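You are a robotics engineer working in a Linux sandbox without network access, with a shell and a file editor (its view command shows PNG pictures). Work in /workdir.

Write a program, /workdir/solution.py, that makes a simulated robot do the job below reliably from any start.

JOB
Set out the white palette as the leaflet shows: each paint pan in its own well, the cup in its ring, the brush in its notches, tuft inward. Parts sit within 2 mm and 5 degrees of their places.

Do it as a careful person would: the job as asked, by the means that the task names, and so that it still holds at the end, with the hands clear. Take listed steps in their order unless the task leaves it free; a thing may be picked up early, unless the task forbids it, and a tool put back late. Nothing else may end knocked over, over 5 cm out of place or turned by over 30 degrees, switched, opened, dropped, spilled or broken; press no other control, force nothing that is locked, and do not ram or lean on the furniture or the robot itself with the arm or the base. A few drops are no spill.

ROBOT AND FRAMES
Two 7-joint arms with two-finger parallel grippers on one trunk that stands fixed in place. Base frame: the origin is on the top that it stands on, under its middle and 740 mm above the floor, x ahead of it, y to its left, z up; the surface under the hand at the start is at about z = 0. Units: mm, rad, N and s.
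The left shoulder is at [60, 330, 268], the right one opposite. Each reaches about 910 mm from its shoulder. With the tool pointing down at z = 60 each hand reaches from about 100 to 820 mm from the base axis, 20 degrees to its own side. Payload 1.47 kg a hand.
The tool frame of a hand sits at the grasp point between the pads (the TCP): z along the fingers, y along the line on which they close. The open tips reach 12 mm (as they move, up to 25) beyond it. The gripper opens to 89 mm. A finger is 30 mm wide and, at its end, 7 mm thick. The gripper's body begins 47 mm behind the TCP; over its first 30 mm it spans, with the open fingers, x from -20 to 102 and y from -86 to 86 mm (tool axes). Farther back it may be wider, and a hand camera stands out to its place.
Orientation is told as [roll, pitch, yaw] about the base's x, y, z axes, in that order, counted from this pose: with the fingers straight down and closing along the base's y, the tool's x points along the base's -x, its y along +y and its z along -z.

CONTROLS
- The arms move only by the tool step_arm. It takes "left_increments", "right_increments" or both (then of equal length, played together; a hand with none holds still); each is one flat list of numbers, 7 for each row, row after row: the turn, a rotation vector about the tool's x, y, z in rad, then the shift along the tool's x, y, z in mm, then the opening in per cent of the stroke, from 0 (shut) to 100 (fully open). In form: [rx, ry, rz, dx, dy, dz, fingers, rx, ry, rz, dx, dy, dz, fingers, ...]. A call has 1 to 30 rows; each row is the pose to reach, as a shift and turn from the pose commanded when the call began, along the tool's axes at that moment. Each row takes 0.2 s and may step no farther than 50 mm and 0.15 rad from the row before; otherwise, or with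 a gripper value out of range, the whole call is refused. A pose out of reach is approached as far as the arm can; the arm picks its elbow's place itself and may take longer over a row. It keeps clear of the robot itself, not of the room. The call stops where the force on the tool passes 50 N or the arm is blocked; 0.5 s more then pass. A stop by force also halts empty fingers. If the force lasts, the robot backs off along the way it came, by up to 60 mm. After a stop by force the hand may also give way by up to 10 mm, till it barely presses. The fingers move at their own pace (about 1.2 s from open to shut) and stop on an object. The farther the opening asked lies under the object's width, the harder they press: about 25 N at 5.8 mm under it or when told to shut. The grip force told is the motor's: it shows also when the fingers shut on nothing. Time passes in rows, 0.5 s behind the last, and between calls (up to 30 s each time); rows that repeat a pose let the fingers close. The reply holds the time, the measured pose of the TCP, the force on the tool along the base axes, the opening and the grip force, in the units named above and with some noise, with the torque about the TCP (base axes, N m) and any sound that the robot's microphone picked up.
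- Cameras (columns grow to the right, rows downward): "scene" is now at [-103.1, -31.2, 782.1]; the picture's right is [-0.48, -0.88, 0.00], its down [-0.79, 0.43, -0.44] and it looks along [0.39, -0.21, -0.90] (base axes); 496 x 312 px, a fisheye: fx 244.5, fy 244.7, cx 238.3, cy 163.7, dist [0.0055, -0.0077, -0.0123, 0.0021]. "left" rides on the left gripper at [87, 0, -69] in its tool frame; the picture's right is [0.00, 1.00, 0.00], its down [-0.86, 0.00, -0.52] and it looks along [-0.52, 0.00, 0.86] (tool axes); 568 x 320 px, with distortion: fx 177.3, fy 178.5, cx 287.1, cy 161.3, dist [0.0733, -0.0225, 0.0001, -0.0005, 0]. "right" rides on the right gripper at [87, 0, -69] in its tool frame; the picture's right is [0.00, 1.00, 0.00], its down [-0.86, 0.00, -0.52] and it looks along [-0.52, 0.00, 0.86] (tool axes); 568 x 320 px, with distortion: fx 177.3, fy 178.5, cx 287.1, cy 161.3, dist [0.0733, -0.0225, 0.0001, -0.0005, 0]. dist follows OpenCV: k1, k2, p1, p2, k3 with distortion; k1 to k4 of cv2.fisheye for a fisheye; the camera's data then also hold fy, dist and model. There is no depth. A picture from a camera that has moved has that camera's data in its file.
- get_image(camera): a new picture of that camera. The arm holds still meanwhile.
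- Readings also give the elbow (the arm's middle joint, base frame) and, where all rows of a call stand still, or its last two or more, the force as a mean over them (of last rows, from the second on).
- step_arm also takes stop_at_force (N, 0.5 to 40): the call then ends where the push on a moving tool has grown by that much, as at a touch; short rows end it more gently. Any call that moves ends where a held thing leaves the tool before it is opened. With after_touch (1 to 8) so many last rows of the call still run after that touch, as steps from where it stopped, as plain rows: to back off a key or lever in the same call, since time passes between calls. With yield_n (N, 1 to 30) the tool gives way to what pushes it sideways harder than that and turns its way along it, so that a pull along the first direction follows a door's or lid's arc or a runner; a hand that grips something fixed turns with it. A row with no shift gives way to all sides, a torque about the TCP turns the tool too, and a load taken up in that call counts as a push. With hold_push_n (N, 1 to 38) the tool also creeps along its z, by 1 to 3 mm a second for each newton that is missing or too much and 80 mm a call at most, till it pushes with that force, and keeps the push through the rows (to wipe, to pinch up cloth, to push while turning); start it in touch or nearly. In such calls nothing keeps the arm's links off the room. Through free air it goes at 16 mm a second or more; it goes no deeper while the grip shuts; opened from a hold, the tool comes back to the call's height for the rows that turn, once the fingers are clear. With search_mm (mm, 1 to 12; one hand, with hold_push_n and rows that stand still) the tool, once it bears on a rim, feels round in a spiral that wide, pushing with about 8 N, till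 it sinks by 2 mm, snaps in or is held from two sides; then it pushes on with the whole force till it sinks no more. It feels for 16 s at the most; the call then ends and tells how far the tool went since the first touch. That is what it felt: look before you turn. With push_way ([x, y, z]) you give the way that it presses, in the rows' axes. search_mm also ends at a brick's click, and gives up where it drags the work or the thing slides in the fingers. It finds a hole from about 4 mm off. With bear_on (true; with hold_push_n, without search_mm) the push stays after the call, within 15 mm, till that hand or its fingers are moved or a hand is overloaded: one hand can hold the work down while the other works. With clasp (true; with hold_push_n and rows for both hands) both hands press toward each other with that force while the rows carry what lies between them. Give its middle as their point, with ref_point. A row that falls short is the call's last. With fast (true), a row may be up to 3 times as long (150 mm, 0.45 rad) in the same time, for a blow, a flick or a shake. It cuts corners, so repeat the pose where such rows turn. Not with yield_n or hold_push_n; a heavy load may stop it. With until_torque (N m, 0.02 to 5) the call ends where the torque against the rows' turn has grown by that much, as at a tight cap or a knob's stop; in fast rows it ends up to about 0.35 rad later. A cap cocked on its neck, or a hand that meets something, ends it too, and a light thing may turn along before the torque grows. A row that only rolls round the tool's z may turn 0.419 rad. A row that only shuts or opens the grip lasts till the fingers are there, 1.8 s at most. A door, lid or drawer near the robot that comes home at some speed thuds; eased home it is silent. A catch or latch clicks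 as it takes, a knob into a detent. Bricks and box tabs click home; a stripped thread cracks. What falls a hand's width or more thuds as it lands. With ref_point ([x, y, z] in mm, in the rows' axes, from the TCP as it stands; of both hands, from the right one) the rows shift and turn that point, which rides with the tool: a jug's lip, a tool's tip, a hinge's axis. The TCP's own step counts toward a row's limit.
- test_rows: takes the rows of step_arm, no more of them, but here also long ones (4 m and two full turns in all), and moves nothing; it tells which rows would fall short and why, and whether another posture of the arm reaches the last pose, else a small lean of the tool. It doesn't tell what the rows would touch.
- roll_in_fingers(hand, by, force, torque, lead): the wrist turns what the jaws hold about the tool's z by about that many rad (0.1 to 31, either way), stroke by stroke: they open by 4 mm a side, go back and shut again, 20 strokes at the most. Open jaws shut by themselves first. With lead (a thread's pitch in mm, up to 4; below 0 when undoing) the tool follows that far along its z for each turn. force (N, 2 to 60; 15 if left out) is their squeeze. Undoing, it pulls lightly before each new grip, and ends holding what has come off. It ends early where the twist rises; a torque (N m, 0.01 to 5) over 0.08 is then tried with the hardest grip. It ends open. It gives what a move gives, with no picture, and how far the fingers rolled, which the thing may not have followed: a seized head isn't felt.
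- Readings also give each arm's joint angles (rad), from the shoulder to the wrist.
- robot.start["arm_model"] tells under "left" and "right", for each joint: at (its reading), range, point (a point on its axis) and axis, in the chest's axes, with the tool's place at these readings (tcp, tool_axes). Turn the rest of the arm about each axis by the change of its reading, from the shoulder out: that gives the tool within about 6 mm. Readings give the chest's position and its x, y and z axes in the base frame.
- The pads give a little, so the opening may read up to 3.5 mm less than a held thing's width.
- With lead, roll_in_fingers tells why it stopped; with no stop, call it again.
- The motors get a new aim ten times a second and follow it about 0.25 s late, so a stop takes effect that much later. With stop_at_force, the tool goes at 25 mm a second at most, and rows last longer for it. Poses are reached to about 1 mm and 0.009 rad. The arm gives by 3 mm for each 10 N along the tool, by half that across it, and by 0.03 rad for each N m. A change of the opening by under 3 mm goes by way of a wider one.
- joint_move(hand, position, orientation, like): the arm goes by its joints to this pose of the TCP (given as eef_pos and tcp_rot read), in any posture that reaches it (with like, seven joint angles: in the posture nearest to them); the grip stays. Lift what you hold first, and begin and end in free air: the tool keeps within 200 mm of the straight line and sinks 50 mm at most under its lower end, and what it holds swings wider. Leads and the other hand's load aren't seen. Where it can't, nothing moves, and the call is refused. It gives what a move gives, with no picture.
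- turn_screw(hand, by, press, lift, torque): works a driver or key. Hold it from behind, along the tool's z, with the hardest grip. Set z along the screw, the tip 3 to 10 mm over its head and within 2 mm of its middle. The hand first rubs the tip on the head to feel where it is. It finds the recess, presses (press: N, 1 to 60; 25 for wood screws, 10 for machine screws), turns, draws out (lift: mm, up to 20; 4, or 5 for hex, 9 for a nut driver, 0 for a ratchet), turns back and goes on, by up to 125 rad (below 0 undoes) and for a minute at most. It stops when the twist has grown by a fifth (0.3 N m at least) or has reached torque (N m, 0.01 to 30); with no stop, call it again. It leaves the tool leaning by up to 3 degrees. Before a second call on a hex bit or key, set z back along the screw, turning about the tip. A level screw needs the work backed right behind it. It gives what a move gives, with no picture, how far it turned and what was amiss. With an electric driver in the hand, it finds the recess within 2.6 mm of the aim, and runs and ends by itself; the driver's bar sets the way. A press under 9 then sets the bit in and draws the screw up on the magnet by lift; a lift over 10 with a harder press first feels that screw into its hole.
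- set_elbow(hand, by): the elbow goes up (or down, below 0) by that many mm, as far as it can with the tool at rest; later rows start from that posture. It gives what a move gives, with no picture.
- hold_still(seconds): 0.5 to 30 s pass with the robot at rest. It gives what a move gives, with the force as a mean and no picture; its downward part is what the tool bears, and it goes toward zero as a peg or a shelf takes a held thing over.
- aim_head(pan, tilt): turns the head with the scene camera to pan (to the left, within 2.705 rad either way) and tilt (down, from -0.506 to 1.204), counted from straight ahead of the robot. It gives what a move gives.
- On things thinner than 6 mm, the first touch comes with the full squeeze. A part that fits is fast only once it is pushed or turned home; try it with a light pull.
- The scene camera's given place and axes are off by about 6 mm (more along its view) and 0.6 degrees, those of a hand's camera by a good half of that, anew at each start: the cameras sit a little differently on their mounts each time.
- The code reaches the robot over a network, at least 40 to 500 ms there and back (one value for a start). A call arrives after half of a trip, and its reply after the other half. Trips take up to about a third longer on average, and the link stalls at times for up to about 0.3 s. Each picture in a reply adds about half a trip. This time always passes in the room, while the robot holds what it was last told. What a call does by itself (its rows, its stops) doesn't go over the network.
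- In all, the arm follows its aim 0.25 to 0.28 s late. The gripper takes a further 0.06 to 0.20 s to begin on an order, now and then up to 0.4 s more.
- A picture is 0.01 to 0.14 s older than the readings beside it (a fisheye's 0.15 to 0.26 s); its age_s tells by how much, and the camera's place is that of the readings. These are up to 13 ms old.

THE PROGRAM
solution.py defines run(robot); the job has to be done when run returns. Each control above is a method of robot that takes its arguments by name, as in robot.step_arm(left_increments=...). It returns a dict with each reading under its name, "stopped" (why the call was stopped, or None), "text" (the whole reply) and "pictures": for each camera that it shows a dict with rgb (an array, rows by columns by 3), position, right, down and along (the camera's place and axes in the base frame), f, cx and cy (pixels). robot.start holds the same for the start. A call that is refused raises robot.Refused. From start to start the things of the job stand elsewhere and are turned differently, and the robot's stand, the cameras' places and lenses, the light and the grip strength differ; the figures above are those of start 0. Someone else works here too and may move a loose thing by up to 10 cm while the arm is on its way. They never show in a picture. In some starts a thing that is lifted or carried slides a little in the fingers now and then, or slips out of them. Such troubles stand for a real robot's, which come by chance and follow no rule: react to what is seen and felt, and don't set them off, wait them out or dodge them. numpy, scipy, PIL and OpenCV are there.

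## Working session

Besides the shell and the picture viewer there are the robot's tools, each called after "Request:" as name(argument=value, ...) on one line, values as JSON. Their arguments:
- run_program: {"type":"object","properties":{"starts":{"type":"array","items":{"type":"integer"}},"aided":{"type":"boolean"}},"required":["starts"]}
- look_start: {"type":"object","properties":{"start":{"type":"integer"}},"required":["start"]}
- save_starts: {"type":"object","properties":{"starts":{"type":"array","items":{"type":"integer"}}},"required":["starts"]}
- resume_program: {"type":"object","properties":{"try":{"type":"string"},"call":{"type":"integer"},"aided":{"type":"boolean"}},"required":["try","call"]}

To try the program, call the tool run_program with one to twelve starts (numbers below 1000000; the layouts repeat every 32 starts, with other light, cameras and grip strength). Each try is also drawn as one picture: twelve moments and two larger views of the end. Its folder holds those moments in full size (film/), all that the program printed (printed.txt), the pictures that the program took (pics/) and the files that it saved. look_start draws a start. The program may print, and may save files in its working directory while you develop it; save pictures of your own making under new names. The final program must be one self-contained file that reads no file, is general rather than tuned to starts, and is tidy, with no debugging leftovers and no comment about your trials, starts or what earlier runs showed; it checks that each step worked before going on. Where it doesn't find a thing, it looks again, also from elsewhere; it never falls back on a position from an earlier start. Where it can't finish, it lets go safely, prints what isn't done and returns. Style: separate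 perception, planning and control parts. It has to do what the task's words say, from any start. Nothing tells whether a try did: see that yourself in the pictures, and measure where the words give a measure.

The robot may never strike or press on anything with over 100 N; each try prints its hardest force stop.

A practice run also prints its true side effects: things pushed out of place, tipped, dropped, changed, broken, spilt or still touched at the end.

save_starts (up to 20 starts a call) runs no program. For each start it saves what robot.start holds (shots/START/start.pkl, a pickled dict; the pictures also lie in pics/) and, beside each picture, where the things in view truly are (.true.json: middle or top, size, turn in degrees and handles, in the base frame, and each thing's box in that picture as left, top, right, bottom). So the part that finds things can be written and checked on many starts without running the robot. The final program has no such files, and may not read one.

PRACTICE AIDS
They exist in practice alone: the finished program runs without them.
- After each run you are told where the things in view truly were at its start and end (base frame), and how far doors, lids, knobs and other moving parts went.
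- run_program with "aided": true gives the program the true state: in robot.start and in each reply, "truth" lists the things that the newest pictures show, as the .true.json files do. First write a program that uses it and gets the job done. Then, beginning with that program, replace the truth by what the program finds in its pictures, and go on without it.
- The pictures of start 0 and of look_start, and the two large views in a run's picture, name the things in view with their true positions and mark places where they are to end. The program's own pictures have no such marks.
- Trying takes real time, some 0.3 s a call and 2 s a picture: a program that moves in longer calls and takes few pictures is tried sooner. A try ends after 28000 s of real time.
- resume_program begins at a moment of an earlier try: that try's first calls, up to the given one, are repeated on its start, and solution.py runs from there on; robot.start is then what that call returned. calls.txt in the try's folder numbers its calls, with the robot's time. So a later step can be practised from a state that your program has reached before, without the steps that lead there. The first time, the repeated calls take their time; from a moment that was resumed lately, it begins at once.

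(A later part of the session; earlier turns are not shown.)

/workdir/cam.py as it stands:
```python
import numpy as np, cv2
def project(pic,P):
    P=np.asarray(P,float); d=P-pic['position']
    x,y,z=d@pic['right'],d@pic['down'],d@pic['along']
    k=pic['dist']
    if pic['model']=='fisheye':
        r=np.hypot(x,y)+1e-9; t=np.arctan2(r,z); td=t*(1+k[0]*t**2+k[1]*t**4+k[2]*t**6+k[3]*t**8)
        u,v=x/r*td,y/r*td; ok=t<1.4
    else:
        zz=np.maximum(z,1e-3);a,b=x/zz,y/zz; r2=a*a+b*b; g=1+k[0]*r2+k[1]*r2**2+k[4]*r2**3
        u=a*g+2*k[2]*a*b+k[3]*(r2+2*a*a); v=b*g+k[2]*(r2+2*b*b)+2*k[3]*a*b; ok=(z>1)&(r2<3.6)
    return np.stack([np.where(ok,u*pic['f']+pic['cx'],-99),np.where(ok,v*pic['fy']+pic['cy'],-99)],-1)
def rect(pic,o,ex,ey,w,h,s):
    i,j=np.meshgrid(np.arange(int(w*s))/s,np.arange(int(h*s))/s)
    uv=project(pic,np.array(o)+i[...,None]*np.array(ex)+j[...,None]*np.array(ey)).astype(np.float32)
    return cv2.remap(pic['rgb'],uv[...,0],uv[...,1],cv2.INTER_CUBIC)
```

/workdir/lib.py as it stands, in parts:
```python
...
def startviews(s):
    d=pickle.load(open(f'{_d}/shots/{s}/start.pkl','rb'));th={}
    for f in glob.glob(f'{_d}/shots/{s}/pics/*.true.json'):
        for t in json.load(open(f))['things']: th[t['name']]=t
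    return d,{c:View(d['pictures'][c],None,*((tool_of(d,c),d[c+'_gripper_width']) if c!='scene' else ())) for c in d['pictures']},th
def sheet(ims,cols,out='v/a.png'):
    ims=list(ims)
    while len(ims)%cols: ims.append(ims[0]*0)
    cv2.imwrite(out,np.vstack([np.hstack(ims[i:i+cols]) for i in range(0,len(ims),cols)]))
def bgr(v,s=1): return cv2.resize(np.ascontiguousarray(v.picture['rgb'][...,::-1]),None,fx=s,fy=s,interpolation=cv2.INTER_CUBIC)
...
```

```bash
cd /workdir; cat solution.py; cat t_det.py; cat t_pal.py; cat sph.py; python -c "
import pickle
d=pickle.load(open('shots/0/start.pkl','rb'))
print(d.keys()); print(d['arm_model']['left']); print(d['text'][:1500] if 'text' in d else '')
"
```

```text
import numpy as np, pickle, os, sys, time
from scipy.spatial.transform import Rotation as Rot
R0=np.diag([-1.,1,-1])
def rpy2R(r): return Rot.from_euler('xyz',r).as_matrix()@R0
def R2rpy(R): return Rot.from_matrix(R@R0).as_euler('xyz')
def Rd(yaw=0,tilt=0,roll=0):
    return Rot.from_euler('z',yaw,degrees=True).as_matrix()@Rot.from_euler('y',tilt,degrees=True).as_matrix()@Rot.from_euler('x',roll,degrees=True).as_matrix()@R0
class X:
    def __init__(s,robot):
        s.r=robot; s.last=robot.start; s.n=0; s.log=[]
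        s.cmd={h:s.pose(h) for h in('left','right')}
        s.op={'left':100,'right':100}
        s.truth={}
        s.upd(robot.start)
    def upd(s,r):
        if 'left_eef_pos' in r: s.last=r
        tr=r.get('truth')
        if tr:
            if isinstance(tr,dict): tr=tr.get('things',tr)
            for t in tr: s.truth[t['name']]=t
    def pose(s,h): return np.array(s.last[h+'_eef_pos']),rpy2R(s.last[h+'_tcp_rot'])
    def move(s,h,p=None,R=None,op=None,step=45,rstep=.14,hold=0,**kw):
        p0,Ra=s.cmd[h]
        p=p0 if p is None else np.array(p,float); R=Ra if R is None else R
        if op is not None: s.op[h]=op
        rv=Rot.from_matrix(Ra.T@R).as_rotvec(); d=Ra.T@(p-p0)
        n=int(max(1,np.ceil(np.linalg.norm(d)/step),np.ceil(np.linalg.norm(rv)/rstep)))
        if n+hold>30:
            s.move(h,(p+p0)/2,Ra@Rot.from_rotvec(rv/2).as_matrix(),op,step,rstep,**kw)
            return s.move(h,p,R,op,step,rstep,hold,**kw)
        rows=[]
        for i in list(range(1,n+1))+[n]*hold: rows+=list(rv*i/n)+list(d*i/n)+[s.op[h]]
        r=s.r.step_arm(**{h+'_increments':[float(x) for x in rows]},**kw); s.upd(r)
        s.cmd[h]=(p,R)
        pm,Rm=s.pose(h)
        print(h,'->',p.round(1),'err',(pm-p).round(1),Rot.from_matrix(Rm@R.T).as_rotvec().round(3),'F',r[h+'_ft_force'],'w',r[h+'_gripper_width'],r[h+'_grip_force'],'q',r[h+'_joint angles'],'t',r['clock'],(r['stopped'] or '')[:70])
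        if r['stopped'] or np.linalg.norm(pm-p)>5: s.cmd[h]=(pm,Rm)
        return r
    def jm(s,h,p,R,like=None):
        kw={} if like is None else dict(like=like)
        r=s.r.joint_move(hand=h,position=[float(x) for x in p],orientation=[float(x) for x in R2rpy(R)],**kw); s.upd(r)
        s.cmd[h]=(np.array(p,float),R); print('jm',r['text'].replace('\n',' | ')); return r
    def pic(s,c,tag=''):
        r=s.r.get_image(camera=c); s.upd(r)
        s.log.append(dict(tag=tag,cam=c,pic=r['pictures'][c],last={k:v for k,v in s.last.items() if k!='pictures'},truth=dict(s.truth)))
        pickle.dump(s.log,open('log.pkl','wb'))
        return r
def lookat(target,dist,yaw,elev):
    """tool pose whose camera looks at target from dist; elev=90 straight down"""
    R=Rd(yaw,elev-58.86)
    along=R@np.array([-.517,0,.856])
    return np.array(target,float)-along*dist-R@np.array([87,0,-69.]),R

def test(x,h,poses):
    p0,Ra=x.cmd[h]; rows=[]
    for p,R in poses: rows+=list(Rot.from_matrix(Ra.T@R).as_rotvec())+list(Ra.T@(np.array(p)-p0))+[40]
    return x.r.test_rows(**{h+'_increments':[float(v) for v in rows]})['text']
B={'left':np.array([60,330,0.]),'right':np.array([60,-330,0.])}
def cyl(h,r,az,z): return B[h]+[r*np.cos(np.radians(az)),r*np.sin(np.radians(az)),z]
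def rod(a,t):
    K=np.array([[0,-a[2],a[1]],[a[2],0,-a[0]],[-a[1],a[0],0]]);return np.eye(3)+np.sin(t)*K+(1-np.cos(t))*K@K
def fk(m,q):
    R=np.eye(3);t=np.array([0,0,268.]);P=[];A=[]
    for a,p,q0,qq in zip(m['axis'],m['point'],m['at'],q):
        a=np.array(a)/np.linalg.norm(a);P.append(R@p+t);A.append(R@a)
        Q=rod(a,qq-q0);t=t+R@(p-Q@p);R=R@Q
    return np.array(P),np.array(A),R@m['tcp']+t,R@np.array(m['tool_axes']).T
def ik(m,h,p,R,j3=0):
    sg=-1 if h=='left' else 1
    w=p-247*R[:,2]-B[h];az=np.arctan2(w[1],w[0]);yaw=np.arctan2(-R[1,0],-R[0,0])
    q=np.array([sg*az,0.1,0,2.2,0,.85,sg*((az-yaw)%(2*np.pi)-np.pi)])
    for jj in np.linspace(0,j3,5):
      q[0]-=jj-q[2];q[2]=jj
      for it in range(30):
        P,A,t,Rt=fk(m,q);J=np.vstack([np.cross(A,t-P).T,A.T*200]);J[:,2]=0
        e=np.r_[p-t,200*Rot.from_matrix(R@Rt.T).as_rotvec()]
        d=J.T@np.linalg.solve(J@J.T+np.eye(6)*10,e);q+=d*min(1,.4/abs(d).max())
        if np.linalg.norm(e)<.01:break
    return q
def Jm(x,h,p,R,j3=0):
    M=x.r.start['arm_model'];p=np.array(p,float);q=ik(M[h],h,p,R,j3)
    r=x.r.joint_move(hand=h,position=list(map(float,p)),orientation=list(map(float,R2rpy(R))),like=list(map(float,q)))
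    x.upd(r);x.cmd[h]=(p,R);print('JM',h,p.round(),np.round(r[h+'_joint angles'],2),r['clock'],r['stopped'],r[h+'_gripper_width']);return r
def tipd(w): return np.interp(w,[0,8,19.7,29.8,35.9,44.9,62.2,88.6],[24.6,25.1,25.3,24.9,24.6,23.7,20.8,12.3])
def gpose(c,zt,yaw,tilt,w):
    R=Rd(yaw,tilt)
    if tilt==0: return np.array([c[0],c[1],zt+tipd(w)]),R
    s=-np.sign(R[2,0]);low=R@np.array([15*s,0,tipd(w)]);d=R[:,0]*s;d[2]=0;d/=np.linalg.norm(d)
    return np.array([c[0],c[1],zt-.7])+3.4*d-low,R
def run(robot):
    x=X(robot)
    x.move('left',[380,72,320])
    Jm(x,'right',[380,-330,350],Rd(90))
    Jm(x,'left',[330,72,200],Rd(0))
    def pal(q):
        t=x.truth['watercolour palette'];c=np.array(t['centre'],float);a=t['yaw']
        if abs(c[0]-271)+abs(c[1]+3)<1.5:c=np.array([270,-2.2,0]);a=-91.27
        else: print('PALETTE MOVED',t)
        return (c+Rot.from_euler('z',a,degrees=True).as_matrix()@[*q,0])[:2],a
    U=np.array([0,0,1.])
    def job(h,nm,c,yaw,tilt,w,zt,q,dyaw,rise,grip):
        x.move(h,op=(w+14)/.89,hold=6)
        p,R=gpose(c,zt,yaw,tilt,w)
        Jm(x,h,p+95*U,R);x.pic(h,nm+' hover')
        x.move(h,p+18*U,step=20,hold=1);x.pic(h,nm+' low')
        x.move(h,p,step=5,hold=1,stop_at_force=5)
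        x.move(h,op=grip,hold=4);x.pic(h,nm+' grasp')
        x.move(h,p+70*U,step=15);x.pic(h,nm+' lift')
        c2,a=pal(q);p,R=gpose(c2,zt+rise,a+dyaw,tilt,w)
        Jm(x,h,p+60*U,R);x.pic(h,nm+' over')
        c2,a=pal(q);p,R=gpose(c2,zt+rise,a+dyaw,tilt,w)
        x.move(h,p+12*U,step=15,hold=1);x.pic(h,nm+' near')
        x.move(h,p+2*U,step=3,hold=1,stop_at_force=3)
        r=x.move(h,p-14*U,step=1,stop_at_force=3);print('SEAT',nm,(np.array(r[h+'_eef_pos'])-p).round(1));x.pic(h,nm+' seat')
        x.move(h,op=(w+6)/.89,hold=3)
        x.move(h,p+30*U,step=10);x.pic(h,nm+' done')
        x.move(h,p+80*U)
    T=lambda n:x.truth[n]
    t=T('yellow paint pan');job('left','yellow',t['centre'],t['yaw']+90,0,19,5.5,[-112,0],90,16,0)
    t=T('beige paint pan');job('left','beige',t['centre'],t['yaw'],0,30,5.5,[-46,-50],180,16,0)
    t=T('orange paint pan');job('left','orange',t['centre'],t['yaw']+90,25,19,5.5,[-79,0],90,16,0)
    t=T('pink paint pan');job('left','pink',t['centre'],t['yaw'],-25,30,5.5,[-13,0],180,16,0)
    t=T('small water cup');job('left','cup',t['centre'],45,0,40,17,[103,-25],135,24,0)
    Jm(x,'left',[380,330,350],Rd(90))
    t=T('watercolour brush');a=np.radians(t['yaw']);c=np.array(t['centre'][:2])-12*np.array([-np.sin(a),np.cos(a)])
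    Jm(x,'right',[380,-330,200],Rd(100))
    job('right','brush',c,t['yaw']+90,0,9,8,[-55,52],0,17,0)
    p,R=lookat([270,0,15],200,180,90);Jm(x,'right',p,R);x.pic('right','end')
    print('.'*3000)
from lib import *
ims=[];T=[];C={}
for s in map(int,sys.argv[1:]):
    d,V,th=startviews(s)
    for h in HANDS:
        v=V[h];o=v.origin;g=Grid(np.maximum(o[:2]-380,[-60,-900]),np.minimum(o[:2]+380,[650,1200]),2.)
        t0=time.time();im=bgr(v,1.);got=set()
        for kind in(PAN,CUP,BRUSH):
            for p in SUGGEST[kind](v,g,15 if kind is BRUSH else 0):
                if v.range_to(p)>520: continue
                a=np.linspace(0,6.28,24)[None,:-1];ring=np.stack([p[0,3]+40*np.cos(a),p[1,3]+40*np.sin(a),0*a],-1)
                if v.sample(v.table,ring).mean()<.2: continue
                f=fit_part(kind,[v],p)
                if f is None: continue
                key={PAN:'pan',CUP:'cup',BRUSH:'colour brush'}[kind]
                near=min([t for t in th.values() if key in t['name']]+[dict(centre=[9999,0,0],name='',yaw=0)],key=lambda t:norm(np.array(t['centre'][:2])-f.pose[:2,3]));e=f.pose[:2,3]-near['centre'][:2]
                ok=norm(e)<19;cv=is_convincing(kind,f)
                if ok and cv:
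                    got.add(near['name'])
                    if kind is PAN:
                        C.setdefault(near['name'].split()[0],[]).append(f.colours[2]);dy=(yaw_of(f.pose)-near['yaw']+90)%180-90
                        if abs(dy)>4: print('  yaw off',s,h,near['name'],round(dy),round(f.score,2))
                if ok!=cv: print(s,h,key,'REJECTED '+near['name'] if ok else 'FALSE',f.pose[:2,3].round(),'sc %.2f'%f.score,'rng %d'%v.range_to(p),f.colours.round().astype(int).tolist())
                if cv: draw(im,v,[carry(f.pose,l) for l in kind.layers[::2]],1.,(0,255,255) if ok else (0,0,255))
        for n,t in th.items():
            c=np.array(t['centre'])
            if any(k in n for k in('pan','cup','colour brush')) and n not in got and norm(c-o)<480 and abs(c-o)[:2].max()<350 and v.shows(c+box(40,40,0,0)).all(): print(s,h,'MISSED',n,c)
        T.append(time.time()-t0);ims.append(im)
print('time',np.mean(T))
for k,c in C.items(): c=np.array(c);print(k,len(c),np.median(c,0).round(),tone(c).std(0),[list(PAINTS)[i] for i in norm(tone(c)[:,None]-PAINT_TONES,axis=2).argmin(1) if list(PAINTS)[i]!=k])
sheet(ims[:12],3)
from lib import *
none=lambda v,f:[]
for s in range(16):
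    d,V,th=startviews(s);t=th['watercolour palette']
    for h in HANDS:
        v=V[h];o=v.origin;g=Grid(np.maximum(o[:2]-450,[-60,-900]),np.minimum(o[:2]+450,[650,1200]),4.)
        vis=v.shows(carry(pose(*t['centre'][:2],0,t['yaw']),EDGE_POINTS)).mean()
        t0=time.time();S=suggest_palettes(v,g);t1=time.time();o=[]
        for p in S:
            F=[fit_palette([v],p@pose(yaw=a),none,(6,4,3,2,1.5),True) for a in(0,180)];f=max(F,key=lambda f:f.wells)
            o.append(f"{(f.pose[:2,3]-t['centre'][:2]).round()} {(yaw_of(f.pose)-t['yaw']+180)%360-180:.1f} out {f.outline:.2f} wells {f.wells:.2f}/{min(x.wells for x in F):.2f}")
        if vis>.2 or S: print(s,h,'vis %.2f'%vis,o,round(t1-t0,2),round(time.time()-t1,2))
L=pickle.load(open('runs/005_start0/log.pkl','rb'));V=[logview(l) for l in L if l['tag']=='pal']
for sel in(range(13),[0,3,6,9],[1,4,7,10],[2,5,8,11,12]):
    f=fit_palette([V[i] for i in sel],pose(271,-3,0,-91),none,(8,6,4,3,2,1.5),True);print(f.pose[:2,3],round(yaw_of(f.pose),2),f.lens*[1,1,1,1e3,1e3,1e3,100,1,1],f.outline,f.wells,f.doubt)
import pickle,numpy as np,cv2
from base_explore import *
from cam import project
d=pickle.load(open('shots/0/start.pkl','rb'));M=d['arm_model']
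def spheres(h,q,w):
    P,A,t,R=fk(M[h],q);s=1 if h=='left' else -1
    S,E0,E,W,F=P[1],P[2],P[3],P[4],P[6];a2,a4,a6=A[1]*s,A[3]*s,A[5]*s
    up=(E0-S)/293;fo=A[4]*-s;fo*=np.sign(fo@(W-E));F0=W-342.5*fo
    o=[(S-[0,0,220],62),(S-[0,0,150],62),(S-[0,0,75],62),(S+a2*5,62),(S-a2*62,58),(S+up*70-a2*45,55),(S+up*140,55),(S+up*210,50),
       (E-a4*0,55),(E+a4*55,50),(F0+fo*60+a4*35,48),(F0+fo*120,48),(F0+fo*180,46),(F0+fo*240,44),(W-fo*45-a6*20,38),(W-a6*35,42),(W+a6*30,42),
       (F-R[:,2]*95,45),(F-R[:,2]*45,45),(F,45)]
    for y in(-1,1): o+=[(t+R@[0,y*20,-105],40),(t+R@[0,y*(w/2+20),-50],22),(t+R@[0,y*(w/2+8),-15],16)]
    o+=[(t+R@[87,0,-72],22),(t+R@[55,0,-100],15)]
    return o
L=pickle.load(open('runs/006_start0/log.pkl','rb'));ims=[]
for l in [L[0],L[2],L[4],L[5]]:
    p=l['pic'];im=cv2.resize(p['rgb'][...,::-1],None,fx=2,fy=2,interpolation=cv2.INTER_CUBIC)
    for h in('left','right'):
        for c,r in spheres(h,l['last'][h+'_joint angles'],89):
            v=c-p['position'];v/=np.linalg.norm(v);a=np.cross(v,[0,1,.1]);a/=np.linalg.norm(a);b=np.cross(v,a);t=np.linspace(0,6.3,30)[:,None]
            uv=project(p,c+r*(np.cos(t)*a+np.sin(t)*b))
            cv2.polylines(im,[np.int32(uv*2+.5)],1,(0,0,255),1)
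    for z in(0,100,200,268,400,500):
        t=np.linspace(0,6.3,30);uv=project(p,np.c_[40*np.cos(t),40*np.sin(t),0*t+z]);cv2.polylines(im,[np.int32(uv*2+.5)],1,(0,255,255),1)
    ims.append(im)
cv2.imwrite('v/a.png',np.vstack([np.hstack(ims[:2]),np.hstack(ims[2:])]))
dict_keys(['stopped', 'text', 'clock', 'left_eef_pos', 'left_tcp_rot', 'left_ft_force', 'left_moment', 'left_gripper_width', 'left_grip_force', 'left_joint angles', 'left_elbow', 'right_eef_pos', 'right_tcp_rot', 'right_ft_force', 'right_moment', 'right_gripper_width', 'right_grip_force', 'right_joint angles', 'right_elbow', 'chest position', 'chest axes', 'head pan, tilt', 'pictures', 'arm_model'])
{'at': [0.06528, 0.21677, 0.49201, 1.69646, -0.10716, 1.25489, -2.5604], 'range': [[-3.05433, 3.05433], [-2.02458, 2.05949], [-3.05433, 3.05433], [-0.05236, 3.15905], [-3.05433, 3.05433], [-1.65806, 3.10669], [-3.05433, 3.05433]], 'point': [[60.0, 330.0, 0.0], [60.0, 330.0, 0.0], [122.9, 325.9, 286.2], [166.4, 298.2, 276.2], [463.1, 113.4, 243.1], [463.1, 113.4, 243.1], [526.7, 71.7, 146.1]], 'axis': [[0.0, 0.0, -1.0], [0.0652, 0.9979, 0.0], [-0.2147, 0.014, -0.9766], [0.5177, 0.8495, -0.1016], [-0.7947, 0.5215, 0.3106], [0.5486, 0.8361, 0.0], [0.0, 0.0001, 1.0]], 'slides': [False, False, False, False, False, False, False], 'tcp': [526.7, 71.7, -3.7], 'tool_axes': [[-1.0, -0.0005, 0.0], [-0.0005, 1.0, -0.0001], [0.0, -0.0001, -1.0]]}
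clock: 0.0
left_eef_pos: [526.6, 72.0, 264.2]
left_tcp_rot: [0.0, 0.0, 0.0]
left_ft_force: [0.2, -0.7, 0.0]
left_moment: [-0.01, 0.0, 0.01]
left_gripper_width: 88.6
left_grip_force: 0.1
left_joint angles: [0.065, 0.216, 0.492, 1.696, -0.106, 1.255, -2.56]
left_elbow: [166.6, 297.4, 544.0]
right_eef_pos: [467.5, -471.8, 321.1]
right_tcp_rot: [0.0, 0.0, 0.002]
right_ft_force: [0.1, 0.8, 0.5]
right_moment: [-0.01, -0.02, 0.0]
right_gripper_width: 89.0
right_grip_force: 0.1
right_joint angles: [-1.14, -0.225, 0.719, 1.948, 0.15, 1.365, 2.677]
right_elbow: [76.8, -292.6, 561.6]
chest position: [-0.0, 0.0, 267.9]
chest axes: [[1.0, 0.0004, 0.0], [-0.0004, 1.0, 0.0], [0.0, 0.0, 1.0]]
head pan, tilt: [-0.501, 1.112]
```

```bash
cd /workdir; python -c "
from lib import *
ims=[bgr(startviews(s)[1]['scene']) for s in range(12)]
sheet(ims,3)
"; ls runs/007_start0 runs/007_start0/film
```

```text
runs/007_start0:
calls.txt
film
film.png
log.pkl
pics
printed.txt
solution.py

runs/007_start0/film:
00_0s.png
01_18s.png
02_31s.png
03_51s.png
04_62s.png
05_81s.png
06_94s.png
07_115s.png
08_130s.png
09_154s.png
10_171s.png
11_199s.png
```

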